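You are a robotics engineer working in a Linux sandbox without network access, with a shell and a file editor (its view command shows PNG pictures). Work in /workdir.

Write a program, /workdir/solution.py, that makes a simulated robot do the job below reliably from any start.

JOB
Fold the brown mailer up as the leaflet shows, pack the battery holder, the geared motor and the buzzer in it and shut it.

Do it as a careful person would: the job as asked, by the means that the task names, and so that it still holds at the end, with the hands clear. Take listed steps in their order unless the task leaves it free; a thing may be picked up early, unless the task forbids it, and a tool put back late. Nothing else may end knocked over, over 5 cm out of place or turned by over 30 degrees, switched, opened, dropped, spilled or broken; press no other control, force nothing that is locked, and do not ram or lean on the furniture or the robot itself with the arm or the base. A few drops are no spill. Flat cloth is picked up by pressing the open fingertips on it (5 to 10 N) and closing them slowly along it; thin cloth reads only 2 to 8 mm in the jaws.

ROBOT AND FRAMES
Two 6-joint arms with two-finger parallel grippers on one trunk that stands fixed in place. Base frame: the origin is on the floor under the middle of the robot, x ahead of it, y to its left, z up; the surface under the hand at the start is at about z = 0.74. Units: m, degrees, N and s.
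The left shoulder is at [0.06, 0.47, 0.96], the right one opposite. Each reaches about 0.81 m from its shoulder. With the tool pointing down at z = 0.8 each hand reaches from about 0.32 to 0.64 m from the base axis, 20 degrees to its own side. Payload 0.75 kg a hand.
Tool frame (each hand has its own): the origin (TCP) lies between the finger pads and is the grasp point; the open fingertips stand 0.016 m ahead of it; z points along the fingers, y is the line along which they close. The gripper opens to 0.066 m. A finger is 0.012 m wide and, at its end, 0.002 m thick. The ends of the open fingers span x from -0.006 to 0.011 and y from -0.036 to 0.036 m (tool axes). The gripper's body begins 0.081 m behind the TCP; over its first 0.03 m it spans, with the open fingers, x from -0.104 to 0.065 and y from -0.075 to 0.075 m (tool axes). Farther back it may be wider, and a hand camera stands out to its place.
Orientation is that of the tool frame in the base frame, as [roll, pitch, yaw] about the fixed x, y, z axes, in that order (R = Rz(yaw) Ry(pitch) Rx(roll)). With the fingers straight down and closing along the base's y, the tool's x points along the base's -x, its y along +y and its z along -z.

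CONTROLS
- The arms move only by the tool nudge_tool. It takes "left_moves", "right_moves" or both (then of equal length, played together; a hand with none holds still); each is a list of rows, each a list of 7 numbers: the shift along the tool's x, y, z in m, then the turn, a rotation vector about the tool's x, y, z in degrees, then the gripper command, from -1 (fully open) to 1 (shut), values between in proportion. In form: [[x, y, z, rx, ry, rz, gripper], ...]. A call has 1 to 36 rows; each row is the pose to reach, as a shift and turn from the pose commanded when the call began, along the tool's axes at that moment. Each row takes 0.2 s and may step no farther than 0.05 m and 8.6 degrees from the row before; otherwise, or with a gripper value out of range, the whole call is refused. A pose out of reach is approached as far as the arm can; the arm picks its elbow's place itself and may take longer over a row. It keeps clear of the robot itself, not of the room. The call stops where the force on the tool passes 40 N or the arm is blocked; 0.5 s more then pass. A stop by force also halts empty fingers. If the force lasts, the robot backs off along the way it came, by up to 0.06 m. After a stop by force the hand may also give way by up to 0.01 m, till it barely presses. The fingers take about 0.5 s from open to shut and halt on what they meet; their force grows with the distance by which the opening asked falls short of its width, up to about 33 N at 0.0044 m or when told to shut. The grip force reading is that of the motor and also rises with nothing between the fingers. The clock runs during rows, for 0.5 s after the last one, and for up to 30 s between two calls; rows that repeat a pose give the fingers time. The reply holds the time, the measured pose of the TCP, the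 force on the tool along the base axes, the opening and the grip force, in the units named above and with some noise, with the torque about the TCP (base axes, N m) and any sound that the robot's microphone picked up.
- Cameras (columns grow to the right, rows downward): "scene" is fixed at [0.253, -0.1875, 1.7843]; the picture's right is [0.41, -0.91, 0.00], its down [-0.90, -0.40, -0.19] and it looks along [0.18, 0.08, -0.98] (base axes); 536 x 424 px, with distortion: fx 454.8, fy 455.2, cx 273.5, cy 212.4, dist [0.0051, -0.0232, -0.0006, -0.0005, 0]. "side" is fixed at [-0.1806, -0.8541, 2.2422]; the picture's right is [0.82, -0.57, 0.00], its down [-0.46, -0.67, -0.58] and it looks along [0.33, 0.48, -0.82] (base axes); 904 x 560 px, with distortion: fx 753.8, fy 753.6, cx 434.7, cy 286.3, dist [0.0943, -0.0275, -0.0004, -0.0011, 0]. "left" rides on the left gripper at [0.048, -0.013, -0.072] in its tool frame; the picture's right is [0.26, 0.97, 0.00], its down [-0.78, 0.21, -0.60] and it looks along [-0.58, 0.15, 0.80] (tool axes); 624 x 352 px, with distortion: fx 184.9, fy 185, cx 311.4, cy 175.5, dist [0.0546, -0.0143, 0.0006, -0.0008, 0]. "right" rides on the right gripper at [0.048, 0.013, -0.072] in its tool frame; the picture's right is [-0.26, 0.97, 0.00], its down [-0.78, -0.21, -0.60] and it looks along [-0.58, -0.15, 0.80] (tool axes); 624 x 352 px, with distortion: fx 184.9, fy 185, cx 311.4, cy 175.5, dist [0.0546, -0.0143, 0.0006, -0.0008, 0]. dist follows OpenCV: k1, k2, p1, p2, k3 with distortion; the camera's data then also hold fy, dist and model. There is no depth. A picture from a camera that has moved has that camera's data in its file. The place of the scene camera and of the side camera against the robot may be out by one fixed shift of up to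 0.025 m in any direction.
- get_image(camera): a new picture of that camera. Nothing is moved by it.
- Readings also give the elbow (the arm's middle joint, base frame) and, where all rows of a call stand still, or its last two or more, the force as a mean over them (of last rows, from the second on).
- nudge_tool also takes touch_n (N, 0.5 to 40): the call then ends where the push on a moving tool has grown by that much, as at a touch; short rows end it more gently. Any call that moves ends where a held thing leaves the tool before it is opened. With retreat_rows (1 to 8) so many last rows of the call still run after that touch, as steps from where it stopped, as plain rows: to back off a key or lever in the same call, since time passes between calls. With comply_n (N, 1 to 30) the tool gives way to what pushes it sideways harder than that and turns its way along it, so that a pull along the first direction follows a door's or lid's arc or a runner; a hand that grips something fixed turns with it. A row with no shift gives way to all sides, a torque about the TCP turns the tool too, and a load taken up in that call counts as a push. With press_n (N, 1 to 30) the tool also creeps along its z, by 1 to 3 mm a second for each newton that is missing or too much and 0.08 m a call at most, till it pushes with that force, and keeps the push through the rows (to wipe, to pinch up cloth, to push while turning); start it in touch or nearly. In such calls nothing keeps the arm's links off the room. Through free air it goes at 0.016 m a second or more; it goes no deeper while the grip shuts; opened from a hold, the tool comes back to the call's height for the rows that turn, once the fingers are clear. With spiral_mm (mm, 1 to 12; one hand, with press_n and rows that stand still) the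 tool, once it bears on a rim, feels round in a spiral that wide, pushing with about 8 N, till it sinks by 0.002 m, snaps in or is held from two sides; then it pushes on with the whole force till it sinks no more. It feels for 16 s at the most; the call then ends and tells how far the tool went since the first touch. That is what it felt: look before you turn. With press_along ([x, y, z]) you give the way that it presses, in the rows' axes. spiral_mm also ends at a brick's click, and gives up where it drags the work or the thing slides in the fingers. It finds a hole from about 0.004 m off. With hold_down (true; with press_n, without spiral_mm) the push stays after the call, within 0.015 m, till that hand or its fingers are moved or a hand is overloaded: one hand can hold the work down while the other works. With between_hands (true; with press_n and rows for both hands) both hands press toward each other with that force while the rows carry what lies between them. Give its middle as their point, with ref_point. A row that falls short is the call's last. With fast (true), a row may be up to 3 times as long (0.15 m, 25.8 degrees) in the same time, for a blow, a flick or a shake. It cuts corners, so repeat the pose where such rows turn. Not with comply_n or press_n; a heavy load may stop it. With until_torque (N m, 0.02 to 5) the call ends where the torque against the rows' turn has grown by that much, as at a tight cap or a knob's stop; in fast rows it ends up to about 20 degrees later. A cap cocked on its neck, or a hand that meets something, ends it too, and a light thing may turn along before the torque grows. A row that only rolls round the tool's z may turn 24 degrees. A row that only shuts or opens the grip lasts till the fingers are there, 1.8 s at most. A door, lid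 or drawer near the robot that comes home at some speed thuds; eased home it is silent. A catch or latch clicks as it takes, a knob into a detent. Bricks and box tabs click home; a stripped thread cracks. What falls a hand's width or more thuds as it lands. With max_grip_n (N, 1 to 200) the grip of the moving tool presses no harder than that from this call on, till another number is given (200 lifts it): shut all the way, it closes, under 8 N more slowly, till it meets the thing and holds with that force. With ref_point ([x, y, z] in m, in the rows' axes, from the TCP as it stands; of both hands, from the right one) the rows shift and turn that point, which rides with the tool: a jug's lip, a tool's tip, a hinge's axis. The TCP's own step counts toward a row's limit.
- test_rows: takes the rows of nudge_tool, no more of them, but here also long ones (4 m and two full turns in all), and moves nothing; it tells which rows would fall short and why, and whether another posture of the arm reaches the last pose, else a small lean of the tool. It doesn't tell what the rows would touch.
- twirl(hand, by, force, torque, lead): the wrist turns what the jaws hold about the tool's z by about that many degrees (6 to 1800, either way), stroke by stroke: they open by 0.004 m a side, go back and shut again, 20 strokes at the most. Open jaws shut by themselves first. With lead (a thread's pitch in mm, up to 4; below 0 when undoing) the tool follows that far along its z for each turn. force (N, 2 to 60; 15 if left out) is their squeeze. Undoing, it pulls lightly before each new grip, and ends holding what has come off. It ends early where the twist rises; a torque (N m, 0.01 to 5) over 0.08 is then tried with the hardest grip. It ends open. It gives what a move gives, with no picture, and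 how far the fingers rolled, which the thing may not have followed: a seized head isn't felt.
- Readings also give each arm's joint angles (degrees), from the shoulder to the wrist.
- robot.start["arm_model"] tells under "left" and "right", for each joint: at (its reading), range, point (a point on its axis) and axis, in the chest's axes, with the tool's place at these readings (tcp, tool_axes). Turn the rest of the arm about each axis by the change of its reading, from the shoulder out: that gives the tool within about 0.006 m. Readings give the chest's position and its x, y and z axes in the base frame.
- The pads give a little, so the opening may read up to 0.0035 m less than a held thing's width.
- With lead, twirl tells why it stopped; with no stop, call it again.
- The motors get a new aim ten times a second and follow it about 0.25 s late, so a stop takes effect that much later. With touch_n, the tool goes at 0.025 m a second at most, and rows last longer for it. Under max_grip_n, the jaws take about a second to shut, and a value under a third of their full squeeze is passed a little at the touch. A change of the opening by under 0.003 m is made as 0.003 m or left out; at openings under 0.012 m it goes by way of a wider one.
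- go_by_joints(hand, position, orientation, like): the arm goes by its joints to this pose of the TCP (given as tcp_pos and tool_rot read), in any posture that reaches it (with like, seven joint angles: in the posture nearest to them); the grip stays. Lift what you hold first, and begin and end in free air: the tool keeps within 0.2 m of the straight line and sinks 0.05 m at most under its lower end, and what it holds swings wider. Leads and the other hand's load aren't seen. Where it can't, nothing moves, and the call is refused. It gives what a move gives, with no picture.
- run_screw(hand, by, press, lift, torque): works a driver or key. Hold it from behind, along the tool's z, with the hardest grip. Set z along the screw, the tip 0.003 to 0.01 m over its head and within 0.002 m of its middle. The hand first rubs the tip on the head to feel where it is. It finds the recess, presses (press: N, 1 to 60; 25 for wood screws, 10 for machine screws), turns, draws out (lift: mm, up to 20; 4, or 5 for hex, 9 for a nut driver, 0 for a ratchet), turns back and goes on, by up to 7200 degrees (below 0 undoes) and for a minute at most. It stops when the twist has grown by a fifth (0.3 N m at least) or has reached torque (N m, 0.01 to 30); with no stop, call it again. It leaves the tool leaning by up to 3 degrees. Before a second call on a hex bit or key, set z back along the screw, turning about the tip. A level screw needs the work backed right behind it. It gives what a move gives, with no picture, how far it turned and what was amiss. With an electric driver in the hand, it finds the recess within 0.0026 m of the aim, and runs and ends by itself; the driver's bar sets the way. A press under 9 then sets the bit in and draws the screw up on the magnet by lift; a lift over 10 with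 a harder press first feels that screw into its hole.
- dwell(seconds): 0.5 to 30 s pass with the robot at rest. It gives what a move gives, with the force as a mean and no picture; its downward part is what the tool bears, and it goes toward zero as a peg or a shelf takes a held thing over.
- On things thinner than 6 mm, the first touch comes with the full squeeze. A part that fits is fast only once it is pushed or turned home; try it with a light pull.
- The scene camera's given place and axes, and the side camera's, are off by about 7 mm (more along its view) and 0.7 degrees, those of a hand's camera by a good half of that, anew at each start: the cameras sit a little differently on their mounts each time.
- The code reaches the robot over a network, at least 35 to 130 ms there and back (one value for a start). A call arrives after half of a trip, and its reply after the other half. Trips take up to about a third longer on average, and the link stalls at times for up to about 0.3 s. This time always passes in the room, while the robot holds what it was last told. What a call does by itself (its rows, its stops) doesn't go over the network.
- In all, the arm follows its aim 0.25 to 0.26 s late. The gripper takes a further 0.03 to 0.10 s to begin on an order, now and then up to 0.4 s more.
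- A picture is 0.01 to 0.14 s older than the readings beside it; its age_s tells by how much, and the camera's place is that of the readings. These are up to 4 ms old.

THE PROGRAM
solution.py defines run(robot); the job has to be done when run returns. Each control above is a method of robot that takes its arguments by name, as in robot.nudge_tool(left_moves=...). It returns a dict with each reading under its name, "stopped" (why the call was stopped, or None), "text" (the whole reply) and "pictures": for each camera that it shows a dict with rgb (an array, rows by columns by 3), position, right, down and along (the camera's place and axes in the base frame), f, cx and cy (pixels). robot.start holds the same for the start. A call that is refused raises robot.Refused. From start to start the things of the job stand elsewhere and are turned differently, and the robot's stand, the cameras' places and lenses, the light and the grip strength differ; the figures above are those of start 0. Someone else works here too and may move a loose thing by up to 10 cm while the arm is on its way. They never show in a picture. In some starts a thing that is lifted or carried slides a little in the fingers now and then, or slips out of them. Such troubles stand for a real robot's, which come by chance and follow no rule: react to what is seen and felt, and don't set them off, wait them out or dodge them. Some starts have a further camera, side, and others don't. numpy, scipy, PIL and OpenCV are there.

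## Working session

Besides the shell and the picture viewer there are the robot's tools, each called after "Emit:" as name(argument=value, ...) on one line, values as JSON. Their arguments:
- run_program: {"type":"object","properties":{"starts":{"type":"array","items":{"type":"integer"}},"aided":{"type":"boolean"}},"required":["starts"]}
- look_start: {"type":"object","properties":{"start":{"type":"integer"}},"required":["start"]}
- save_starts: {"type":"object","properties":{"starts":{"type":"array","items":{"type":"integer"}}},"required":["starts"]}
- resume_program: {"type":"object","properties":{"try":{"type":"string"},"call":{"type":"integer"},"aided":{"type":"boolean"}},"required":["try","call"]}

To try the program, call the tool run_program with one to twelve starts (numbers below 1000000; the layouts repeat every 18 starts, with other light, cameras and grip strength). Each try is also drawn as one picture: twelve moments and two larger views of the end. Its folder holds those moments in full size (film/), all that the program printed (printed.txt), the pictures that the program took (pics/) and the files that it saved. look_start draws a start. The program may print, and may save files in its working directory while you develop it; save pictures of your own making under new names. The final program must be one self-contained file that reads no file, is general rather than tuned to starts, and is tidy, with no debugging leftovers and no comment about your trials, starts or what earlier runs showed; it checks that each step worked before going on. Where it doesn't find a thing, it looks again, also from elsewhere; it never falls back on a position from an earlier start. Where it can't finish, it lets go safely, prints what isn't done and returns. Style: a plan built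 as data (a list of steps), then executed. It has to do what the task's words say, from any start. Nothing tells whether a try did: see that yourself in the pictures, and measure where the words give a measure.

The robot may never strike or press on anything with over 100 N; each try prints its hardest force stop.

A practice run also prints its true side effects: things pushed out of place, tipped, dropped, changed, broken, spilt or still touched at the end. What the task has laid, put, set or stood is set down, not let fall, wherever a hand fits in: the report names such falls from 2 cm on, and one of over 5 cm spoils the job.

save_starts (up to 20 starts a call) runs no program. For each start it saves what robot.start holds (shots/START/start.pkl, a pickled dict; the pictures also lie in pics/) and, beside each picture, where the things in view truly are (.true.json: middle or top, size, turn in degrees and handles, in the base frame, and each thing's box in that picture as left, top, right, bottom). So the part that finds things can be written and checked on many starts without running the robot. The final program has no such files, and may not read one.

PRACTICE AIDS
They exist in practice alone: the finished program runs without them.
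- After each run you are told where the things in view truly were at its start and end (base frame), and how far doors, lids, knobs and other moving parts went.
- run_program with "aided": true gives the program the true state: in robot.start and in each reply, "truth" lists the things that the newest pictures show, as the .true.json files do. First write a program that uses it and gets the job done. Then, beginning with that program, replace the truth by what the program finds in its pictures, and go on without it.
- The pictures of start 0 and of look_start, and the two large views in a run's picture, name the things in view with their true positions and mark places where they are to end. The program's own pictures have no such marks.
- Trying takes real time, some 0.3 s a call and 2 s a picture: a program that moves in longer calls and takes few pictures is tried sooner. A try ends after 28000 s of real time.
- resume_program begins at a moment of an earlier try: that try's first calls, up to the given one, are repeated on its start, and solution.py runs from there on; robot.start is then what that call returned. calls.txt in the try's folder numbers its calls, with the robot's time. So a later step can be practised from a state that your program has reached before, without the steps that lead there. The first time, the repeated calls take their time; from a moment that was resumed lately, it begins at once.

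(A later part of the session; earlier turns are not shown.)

```bash
cd /workdir; cat dev/mk.sh; cat dev/kin.py dev/cam.py dev/arm.py dev/move.py
```

```text
#!/bin/bash
cd /workdir; cat dev/kin.py dev/cam.py dev/blank.py dev/fing.py dev/arm.py dev/cal0.py dev/harness.py dev/util.py dev/move.py dev/card.py dev/track.py dev/ops.py "$@" > solution.py; python3 -c "import ast;ast.parse(open('solution.py').read())"
import numpy as np
from scipy.spatial.transform import Rotation as Rot
HANDS = ('left', 'right')
def rx(a):
    c, s = np.cos(a), np.sin(a); return np.array([[1, 0, 0], [0, c, -s], [0, s, c]])
def ry(a):
    c, s = np.cos(a), np.sin(a); return np.array([[c, 0, s], [0, 1, 0], [-s, 0, c]])
def rz(a):
    c, s = np.cos(a), np.sin(a); return np.array([[c, -s, 0], [s, c, 0], [0, 0, 1]])
def pose(R=None, p=(0, 0, 0)):
    T = np.eye(4)
    if R is not None: T[:3, :3] = R
    T[:3, 3] = p
    return T
def inv(T): return pose(T[:3, :3].T, -T[:3, :3].T @ T[:3, 3])
def apply(T, P): return np.asarray(P, float) @ T[:3, :3].T + T[:3, 3]
def rotvec(R): return Rot.from_matrix(R).as_rotvec()
def exp6(v): return pose(Rot.from_rotvec(v[3:]).as_matrix(), v[:3])
def log6(T): return np.r_[T[:3, 3], rotvec(T[:3, :3])]
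def unit(v):
    v = np.asarray(v, float); return v / np.linalg.norm(v)
def from_rpy(p, rpy): return pose(Rot.from_euler('xyz', rpy, degrees=True).as_matrix(), p)
SHOULDER = {'left': np.array([0.06, 0.47, 0.96]), 'right': np.array([0.06, -0.47, 0.96])}
UPPER, FORE, HAND = np.array([0.06, 0, 0.3]), 0.3, 0.1997
Q_LO = np.radians([-175, -104, 2, -175, -105, -175]); Q_HI = np.radians([175, 70, 178, 175, 126, 175])
def chain(h, q):
    """frames after each joint (own joint convention, same for both arms)"""
    R1 = rz(q[0]); R2 = R1 @ ry(q[1]); p0 = SHOULDER[h]
    p1 = p0 + R2 @ UPPER; R3 = R2 @ ry(q[2]); R4 = R3 @ rz(q[3])
    p2 = p1 + R3[:, 2] * FORE; R5 = R4 @ ry(q[4]); R6 = R5 @ rz(q[5])
    return [pose(R1, p0), pose(R2, p0), pose(R3, p1), pose(R4, p2), pose(R5, p2), pose(R6, p2 + R6[:, 2] * HAND)]
def fk(h, q): return chain(h, q)[-1]
def ik(h, T, near=None, flip=None):
    w = T[:3, 3] - T[:3, 2] * HAND - SHOULDER[h]
    a = np.linalg.norm(UPPER); off = np.arctan2(UPPER[0], UPPER[2]); d = np.linalg.norm(w)
    if d >= a + FORE: return None
    q1 = np.arctan2(w[1], w[0])
    q2 = np.arctan2(np.hypot(w[0], w[1]), w[2]) - np.arccos(np.clip((a * a + d * d - FORE ** 2) / (2 * a * d), -1, 1)) - off
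    q3 = np.pi - np.arccos(np.clip((a * a + FORE ** 2 - d * d) / (2 * a * FORE), -1, 1)) + off
    M = (rz(q1) @ ry(q2 + q3)).T @ T[:3, :3]
    sols = []
    for s in (1, -1):
        q5 = s * np.arccos(np.clip(M[2, 2], -1, 1))
        sols.append(np.array([q1, q2, q3, np.arctan2(s * M[1, 2], s * M[0, 2]), q5, np.arctan2(s * M[2, 1], -s * M[2, 0])]))
    if flip is not None: return sols[flip]
    if near is None: return sols[0]
    for q in sols: q[3:] = near[3:] + (q[3:] - near[3:] + np.pi) % (2 * np.pi) - np.pi
    return min(sols, key=lambda q: np.abs(q - near).sum())
def q_read(h, a):
    a = np.radians(np.delete(np.array(a, float), 2))
    return a * (np.array([-1, 1, 1, -1, 1, -1]) if h == 'left' else 1)
import cv2
class View:
    def __init__(s, pic):
        s.rgb = np.asarray(pic['rgb']); s.f = np.array([pic['f'], pic.get('fy', pic['f'])]); s.c = np.array([pic['cx'], pic['cy']])
        s.dist = np.array(pic.get('dist', np.zeros(5)), float)
        U, _, V = np.linalg.svd(np.c_[pic['right'], pic['down'], pic['along']])
        s.given = pose(U @ V, pic['position']); s.T = s.given.copy(); s.h, s.w = s.rgb.shape[:2]
    def pixel(s, X):
        z = np.maximum(X[..., 2], 1e-4); x, y = X[..., 0] / z, X[..., 1] / z
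        k1, k2, p1, p2, k3 = s.dist; r2 = np.minimum(x * x + y * y, 4.2); g = 1 + r2 * (k1 + r2 * (k2 + r2 * k3))
        return np.stack([x * g + 2 * p1 * x * y + p2 * (r2 + 2 * x * x), y * g + p1 * (r2 + 2 * y * y) + 2 * p2 * x * y], -1) * s.f + s.c
    def project(s, P, T=None): return s.pixel(apply(inv(s.T if T is None else T), P))
    def rays(s, uv):
        K = np.array([[s.f[0], 0, s.c[0]], [0, s.f[1], s.c[1]], [0, 0, 1]])
        xy = cv2.undistortPointsIter(np.asarray(uv, float).reshape(-1, 1, 2), K, s.dist, None, None, (cv2.TERM_CRITERIA_COUNT, 30, 0)).reshape(-1, 2)
        return np.c_[xy, np.ones(len(xy))]
    def on_plane(s, uv, z):
        d = s.rays(uv) @ s.T[:3, :3].T
        return s.T[:3, 3] + d * ((z - s.T[2, 3]) / d[:, 2])[:, None]
    def plan(s, img, B, xs, ys, z=0.0):
        X, Y = np.meshgrid(xs, ys); uv = s.project(apply(B, np.stack([X, Y, np.full_like(X, z)], -1))).astype(np.float32)
        return cv2.remap(img, uv[..., 0], uv[..., 1], cv2.INTER_LINEAR)
TABLE = 0.74
def tool_pose(p, z, x_hint):
    z = unit(z); x = np.asarray(x_hint, float); x = unit(x - z * (x @ z))
    return pose(np.c_[x, np.cross(z, x), z], p)
def flat(x, y, yaw): return pose(rz(yaw), [x, y, TABLE])
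def gravity(h, q):
    c = chain(h, q)
    masses = [(1, 0.8, apply(c[1], [0.02, 0, 0.21])), (2, 0.32, apply(c[2], [0, 0, 0.1])), (3, 0.41, apply(c[2], [0, 0, 0.25])), (4, 0.115, apply(c[4], [0, 0, 0.04])), (5, 0.85, apply(c[5], [-0.015, 0, -0.105]))]
    out = np.zeros(6)
    for j, k in ((1, 1), (2, 1), (3, 2), (4, 1)):
        a = c[j][:3, k]
        out[j] = sum(9.81 * m * ((p - c[j][:3, 3]) @ [a[1], -a[0], 0]) for i, m, p in masses if i >= j)
    return out
SAG = np.radians([0, 0.14, 0.11, 0.55, 0.15, 0]); PLAY = np.radians([0.12, 0.1, 0.42, 0.18, 0.2, 0.22]); PLAY_LOAD = np.radians([0, 0.075, 0, 0, 0, 0])
CAL_SIGMA = np.r_[[0.003] * 3, [0.005] * 3, [0.005] * 3, [0.008] * 3, [0.015] * 3, [0.06] * 3]
class Arm:
    def __init__(s, h, start):
        s.h = h; s.x = np.zeros(18); s.grip = -1.0; s.views = []; s.fingers = []
        s.q = q_read(h, start[h + '_joint angles']); s.take(start)
        s.mount0 = inv(s.read) @ View(start['pictures'][h]).given
        s.q_cmd = s.q.copy(); s.q_aim = s.q.copy(); s.side = np.zeros(6); s.bias = np.zeros(6); s.cmd = s.read.copy()
    def take(s, r):
        s.read = from_rpy(r[s.h + '_tcp_pos'], r[s.h + '_tool_rot']); s.width = r[s.h + '_grip_width']
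        q = q_read(s.h, r[s.h + '_joint angles']); fine = ik(s.h, s.read, q)
        s.q = fine if fine is not None and np.abs(fine - q).max() < 0.02 else q
        s.force = np.array(r[s.h + '_ft_force'])
    def tool(s, q=None, x=None):
        x = s.x if x is None else x; S = pose(p=SHOULDER[s.h])
        return S @ exp6(x[:6]) @ inv(S) @ fk(s.h, (s.q if q is None else q) + x[12:])
    def mount(s, x=None): return s.mount0 @ exp6((s.x if x is None else x)[6:12])
    def joints(s, T, near):
        S = pose(p=SHOULDER[s.h]); q = ik(s.h, S @ inv(exp6(s.x[:6])) @ inv(S) @ T, near + s.x[12:])
        return None if q is None else q - s.x[12:]
    def aim(s): return s.tool(s.q_aim)
    def order(s, q):
        """the motor command that brings the joints from their last aim to q against weight and friction"""
        s.side = np.clip(s.side + (q - s.q_aim) / np.radians(0.1), -1, 1); s.q_aim = q; g = gravity(s.h, q)
        s.q_cmd = q - SAG * g + (PLAY + PLAY_LOAD * np.abs(g)) * s.side + s.bias
        return fk(s.h, s.q_cmd)
def calibrate(arms, B, views):
    """fits both arms' joint zeros, stands and camera mounts, and the blank's place, to the registered views"""
    def res(x):
        Bx = B @ pose(rz(x[38]), [x[36], x[37], 0]); out = []
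        for i, a in enumerate(arms):
            xa = x[18 * i:18 * i + 18]; M = a.mount(xa)
            out += [L @ log6(inv(Bx @ C) @ a.tool(q, xa) @ M) for h, q, C, L in views if h == a.h]
            out += [((v.project(P, M) - uv) * n).sum(1) for v, P, n, uv in a.fingers]
        return np.concatenate(out)
    x = np.r_[arms[0].x, arms[1].x, 0, 0, 0]
    for scale in (30, 2.5): x, H = solve(res, x, np.r_[CAL_SIGMA, CAL_SIGMA, 0.015, 0.015, 0.03], np.zeros(39), scale)
    arms[0].x, arms[1].x = x[:18], x[18:36]
    return B @ pose(rz(x[38]), [x[36], x[37], 0]), res(x)
def whiten(H): return np.linalg.inv(np.linalg.cholesky(np.linalg.inv(H + np.eye(6)) + np.diag([0.0004 ** 2] * 3 + [0.002 ** 2] * 3)))
class Trouble(Exception): pass
class Rig:
    def __init__(s, robot):
        s.robot = robot; s.arm = {h: Arm(h, robot.start) for h in HANDS}; s.reply = robot.start
    def take(s, r):
        s.reply = r
        for a in s.arm.values(): a.take(r)
    def jump(s, h, q):
        a = s.arm[h]; T = a.order(q)
        s.take(s.robot.go_by_joints(hand=h, position=T[:3, 3].tolist(), orientation=Rot.from_matrix(T[:3, :3]).as_euler('xyz', degrees=True).tolist(), like=np.insert(np.degrees(q * q_read(h, [np.degrees(1)] * 7)), 2, 0).tolist()))
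        a.cmd = T
    def play(s, paths, grips=None, **kw):
        """paths: joint aims, one a row, for one or both hands"""
        n = max(len(p) for p in paths.values()); grips = grips or {}
        for i in range(0, n, 36):
            moves = {}
            for h, p in paths.items():
                a = s.arm[h]; a.grip = grips.get(h, a.grip); back = inv(a.cmd); rows = []
                for q in (list(p) + [p[-1]] * n)[:n][i:i + 36]:
                    a.cmd = a.order(q); v = log6(back @ a.cmd); rows.append(np.r_[v[:3], np.degrees(v[3:]), a.grip].tolist())
                moves[h + '_moves'] = rows
            s.take(s.robot.nudge_tool(**moves, **kw))
            if s.reply['stopped']: raise Trouble(s.reply['stopped'])
    def track(s, h, poses, step=0.02, turn=5.0):
        """joint aims along straight lines through the poses"""
        a = s.arm[h]; q = a.q_aim; A = a.aim(); out = []
        for T in poses:
            d = T[:3, 3] - A[:3, 3]; w = rotvec(A[:3, :3].T @ T[:3, :3])
            n = int(max(np.linalg.norm(d) / step, np.degrees(np.linalg.norm(w)) / turn)) + 1
            for k in range(1, n + 1):
                q = a.joints(pose(A[:3, :3] @ Rot.from_rotvec(w * k / n).as_matrix(), A[:3, 3] + d * k / n), q)
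                if q is None or (q < Q_LO + 0.02).any() or (q > Q_HI - 0.02).any(): raise Trouble('the %s hand cannot reach its aim %s' % (h, q if q is None else np.degrees(q)))
                out.append(q)
            A = T
        return out
    def move(s, h, poses, step=0.02, grip=None, **kw):
        s.play({h: s.track(h, poses, step)}, None if grip is None else {h: grip}, **kw)
    def swing(s, h, q):
        a = s.arm[h]; Q = [a.q_aim + (q - a.q_aim) * t for t in np.linspace(0, 1, 21)]; T = [fk(h, x) for x in Q]
        d = np.array([log6(inv(A) @ B) for A, B in zip(T[:-1], T[1:])])
        n = int(20 * max(np.linalg.norm(d[:, :3], axis=1).max() / 0.032, np.degrees(np.linalg.norm(d[:, 3:], axis=1).max()) / 6.5)) + 1
        return [a.q_aim + (q - a.q_aim) * k / n for k in range(1, n + 1)]
    def settle(s, h, tol=0.0008, tries=4):
        a = s.arm[h]
        for k in range(tries):
            if np.linalg.norm(a.tool()[:3, 3] - a.aim()[:3, 3]) < tol: return
            e = a.q_aim - a.q; big = np.abs(e) > np.radians([0.06, 0.06, 0.08, 0.2, 0.12, 0.4])
            turn = big & (np.sign(e) * a.side < 0.5)
            a.side = np.where(big, np.sign(e), a.side); a.bias = a.bias + np.where(big & ~turn, 0.9 * e, 0)
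            s.play({h: [a.q_aim] * 2})
    def look(s, cam):
        r = s.robot.get_image(camera=cam); v = View(r['pictures'][cam])
        if cam in HANDS:
            a = s.arm[cam]; q = ik(cam, v.given @ inv(a.mount0), a.q); v.q = a.q if q is None else q
            v.T = a.tool(v.q) @ a.mount()
        return v
from collections import namedtuple
TABLE = 0.74; OPEN = 0.066; TIP = np.array([0.0035, 0, 0.0153]); OWN = {'left': -1, 'right': 1}; OTHER = {'left': 'right', 'right': 'left'}
X_, Y_, Z_ = np.eye(3)
def sind(a): return np.sin(np.radians(a))
def cosd(a): return np.cos(np.radians(a))
def way(az, el): return np.array([cosd(el) * cosd(az), cosd(el) * sind(az), -sind(el)])
Stop = namedtuple('Stop', 'T width push')
def stop(h, B, p, z, x, w=0.0, finger=None, push=(0, 0, 0)):
    """a fingertip's place, the tool's axes, the opening and the force to exert, in the box frame with X toward the hand's own side"""
    m = np.array([OWN[h], 1, 1]); T = tool_pose(m * p, m * z, m * np.asarray(x, float)); off = TIP.copy()
    if finger is not None: off[1] = np.sign(T[:3, 1] @ (m * finger)) * (w / 2 + 0.001)
    T = B @ T @ pose(p=-off); F = B[:3, :3] @ (m * push)
    return Stop(T, w, np.r_[F, np.cross(T[:3, :3] @ off, F)])
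def jacobian(h, q):
    c = chain(h, q); axes = [c[j][:3, k] for j, k in enumerate((2, 1, 1, 2, 1, 2))]
    return np.array([np.r_[np.cross(a, c[5][:3, 3] - T[:3, 3]), a] for a, T in zip(axes, c)]).T
GIVE = np.radians([0.75, 0.15, 0.16, 0.8, 0.35, 2.0])
def order(a, q, push):
    load = jacobian(a.h, q).T @ push; g = gravity(a.h, q); want = q + GIVE * load
    a.side = np.clip(a.side + (want - getattr(a, 'want', a.q_aim)) / np.radians(0.1), -1, 1); a.q_aim, a.want, a.push = q, want, push
    a.q_cmd = want - SAG * g + (PLAY + PLAY_LOAD * np.abs(g)) * a.side + a.bias
    return fk(a.h, a.q_cmd)
def felt(a):
    load = (a.want - a.q) / GIVE; W = GIVE / np.radians([0.15, 0.25, 0.25, 0.3, 0.25, 1.0]); J = jacobian(a.h, a.q)[:3].T
    return np.linalg.lstsq(J * W[:, None], load * W, rcond=None)[0]
def tip_of(rig, h, B, finger=None):
    a = rig.arm[h]; m = np.array([OWN[h], 1, 1]); T = inv(B) @ a.tool(); off = TIP.copy()
    if finger is not None: off[1] = np.sign(T[:3, 1] @ (m * finger)) * (a.width / 2 + 0.001)
    return m * apply(T, off)
def balls(a, q, w):
    """the hand and forearm as balls"""
    T = a.tool(q); c = chain(a.h, q + a.x[12:]); out = []
    for s in (1, -1):
        out += [(0.0035 - 0.075 * t, s * (w / 2 + 0.001 + 0.27 * t), 0.0153 - t, 0.005 + 0.2 * t) for t in (0.005, 0.02, 0.04, 0.06, 0.074)]
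    out += [(x, y, z, 0.02) for x in (-0.015, 0.015) for y in (-0.055, -0.02, 0.02, 0.055) for z in (-0.1, -0.125)]
    out += [(-0.08, 0, -0.105, 0.027), (-0.05, 0, -0.125, 0.025), (0.048, 0, -0.09, 0.022), (0, 0, -0.16, 0.04), (0, 0, -0.2, 0.045)]
    out = np.array(out); P = apply(T, out[:, :3]); e, wr = c[2][:3, 3], c[3][:3, 3]
    return np.r_[P, [wr + (e - wr) * t for t in (0.2, 0.4, 0.6, 0.8, 1)]], np.r_[out[:, 3], [0.04] * 5]
def gaps(rig, qs, ws):
    b = {h: balls(rig.arm[h], qs[h], ws[h]) for h in HANDS}; (P, r), (Q, u) = b['left'], b['right']
    hands = (np.linalg.norm(P[:, None] - Q[None], axis=2) - r[:, None] - u[None]).min()
    P, r = np.r_[P, Q], np.r_[r, u]; body = r > 0.0199
    deck = (np.hypot(np.maximum(P[:, 0] - 0.176, 0), np.maximum(np.abs(P[:, 2] - 0.88) - 0.025, 0)) - r).min()
    return np.array([hands, deck, (P[body, 2] - r[body] - TABLE).min()])
def now_row(a): return np.r_[a.q_aim, (1 - a.grip) / 2 * OPEN, getattr(a, 'push', np.zeros(6))]
def rows_for(rig, h, stops, step, turn=5.0):
    a = rig.arm[h]; q = a.q_aim; A = a.aim(); e0 = now_row(a)[6:]; out = []
    for T, w, push in stops:
        d = T[:3, 3] - A[:3, 3]; v = rotvec(A[:3, :3].T @ T[:3, :3]); e = np.r_[w, push]
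        n = int(max(np.linalg.norm(d) / step, np.degrees(np.linalg.norm(v)) / turn, abs(w - e0[0]) / 0.02, np.linalg.norm(e[1:4] - e0[1:4]) / 4)) + 1
        for k in range(1, n + 1):
            q = a.joints(pose(A[:3, :3] @ Rot.from_rotvec(v * k / n).as_matrix(), A[:3, 3] + d * k / n), q)
            if q is None or (q < Q_LO + 0.02).any() or (q > Q_HI - 0.02).any(): raise Trouble('the %s hand cannot reach its aim %s' % (h, q if q is None else np.degrees(q)))
            out.append(np.r_[q, e0 + (e - e0) * k / n])
        A, e0 = T, e
    return np.array(out)
def run_rows(rig, paths, **kw):
    n = max(len(p) for p in paths.values()); now = {h: now_row(rig.arm[h]) for h in HANDS}
    paths = {h: np.stack([np.interp(np.arange(1, n + 1) / n * len(p), np.arange(len(p) + 1), c) for c in np.r_[[now[h]], p].T], 1) for h, p in paths.items()}
    at = lambda h, k: paths[h][k] if h in paths else now[h]
    g = np.min([gaps(rig, {h: at(h, k)[:6] for h in HANDS}, {h: at(h, k)[6] for h in HANDS}) for k in range(n)], 0)
    q5 = min(np.abs(p[:, 4]).min() for p in paths.values())
    if g[0] < 0.008 or g[1] < -0.009 or g[2] < 0.005 or q5 < 0.2: print('   [%d] TIGHT hands/deck/table' % rig.robot.n, g * 1e3, 'q5 %.0f' % np.degrees(q5))
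    if g.min() < -0.025: raise Trouble('collision')
    for i in range(0, n, 36):
        moves = {}
        for h, p in paths.items():
            a = rig.arm[h]; back = inv(a.cmd); rows = []
            for row in p[i:i + 36]:
                a.cmd = order(a, row[:6], row[7:]); v = log6(back @ a.cmd); a.grip = float(np.clip(1 - 2 * row[6] / OPEN, -1, 1)); rows.append(np.r_[v[:3], np.degrees(v[3:]), a.grip].tolist())
            moves[h + '_moves'] = rows
        rig.take(rig.robot.nudge_tool(**moves, **kw))
        if rig.reply['stopped']: raise Trouble(rig.reply['stopped'])
def go(rig, h, stops, step=0.01, **kw): run_rows(rig, {h: rows_for(rig, h, stops, step)}, **kw)
def both(rig, stops, step=0.01, **kw): run_rows(rig, {h: rows_for(rig, h, s, step) for h, s in stops.items()}, **kw)
def fly(rig, stops):
    paths = {}
    for h, (T, w, push) in stops.items():
        a = rig.arm[h]; q = a.joints(T, np.r_[a.q_aim[:3], 0, 1.2, 0])
        if q is None: raise Trouble('no reach')
        q[3:] = (q[3:] + np.pi) % (2 * np.pi) - np.pi
        paths[h] = np.array([np.r_[x, w, np.zeros(6)] for x in rig.swing(h, q)])
    run_rows(rig, paths)
def settle(rig, h, tol=0.0008, tries=4):
    a = rig.arm[h]
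    for k in range(tries):
        if np.linalg.norm(a.tool()[:3, 3] - a.aim()[:3, 3]) < tol: return
        e = a.q_aim - a.q; big = np.abs(e) > np.radians([0.06, 0.06, 0.08, 0.2, 0.12, 0.4])
        turn = big & (np.sign(e) * a.side < 0.5)
        a.side = np.where(big, np.sign(e), a.side); a.bias = a.bias + np.where(big & ~turn, 0.9 * e, 0)
        run_rows(rig, {h: np.array([now_row(a)] * 2)})
def wait(rig, t): rig.take(rig.robot.dwell(seconds=t))
```

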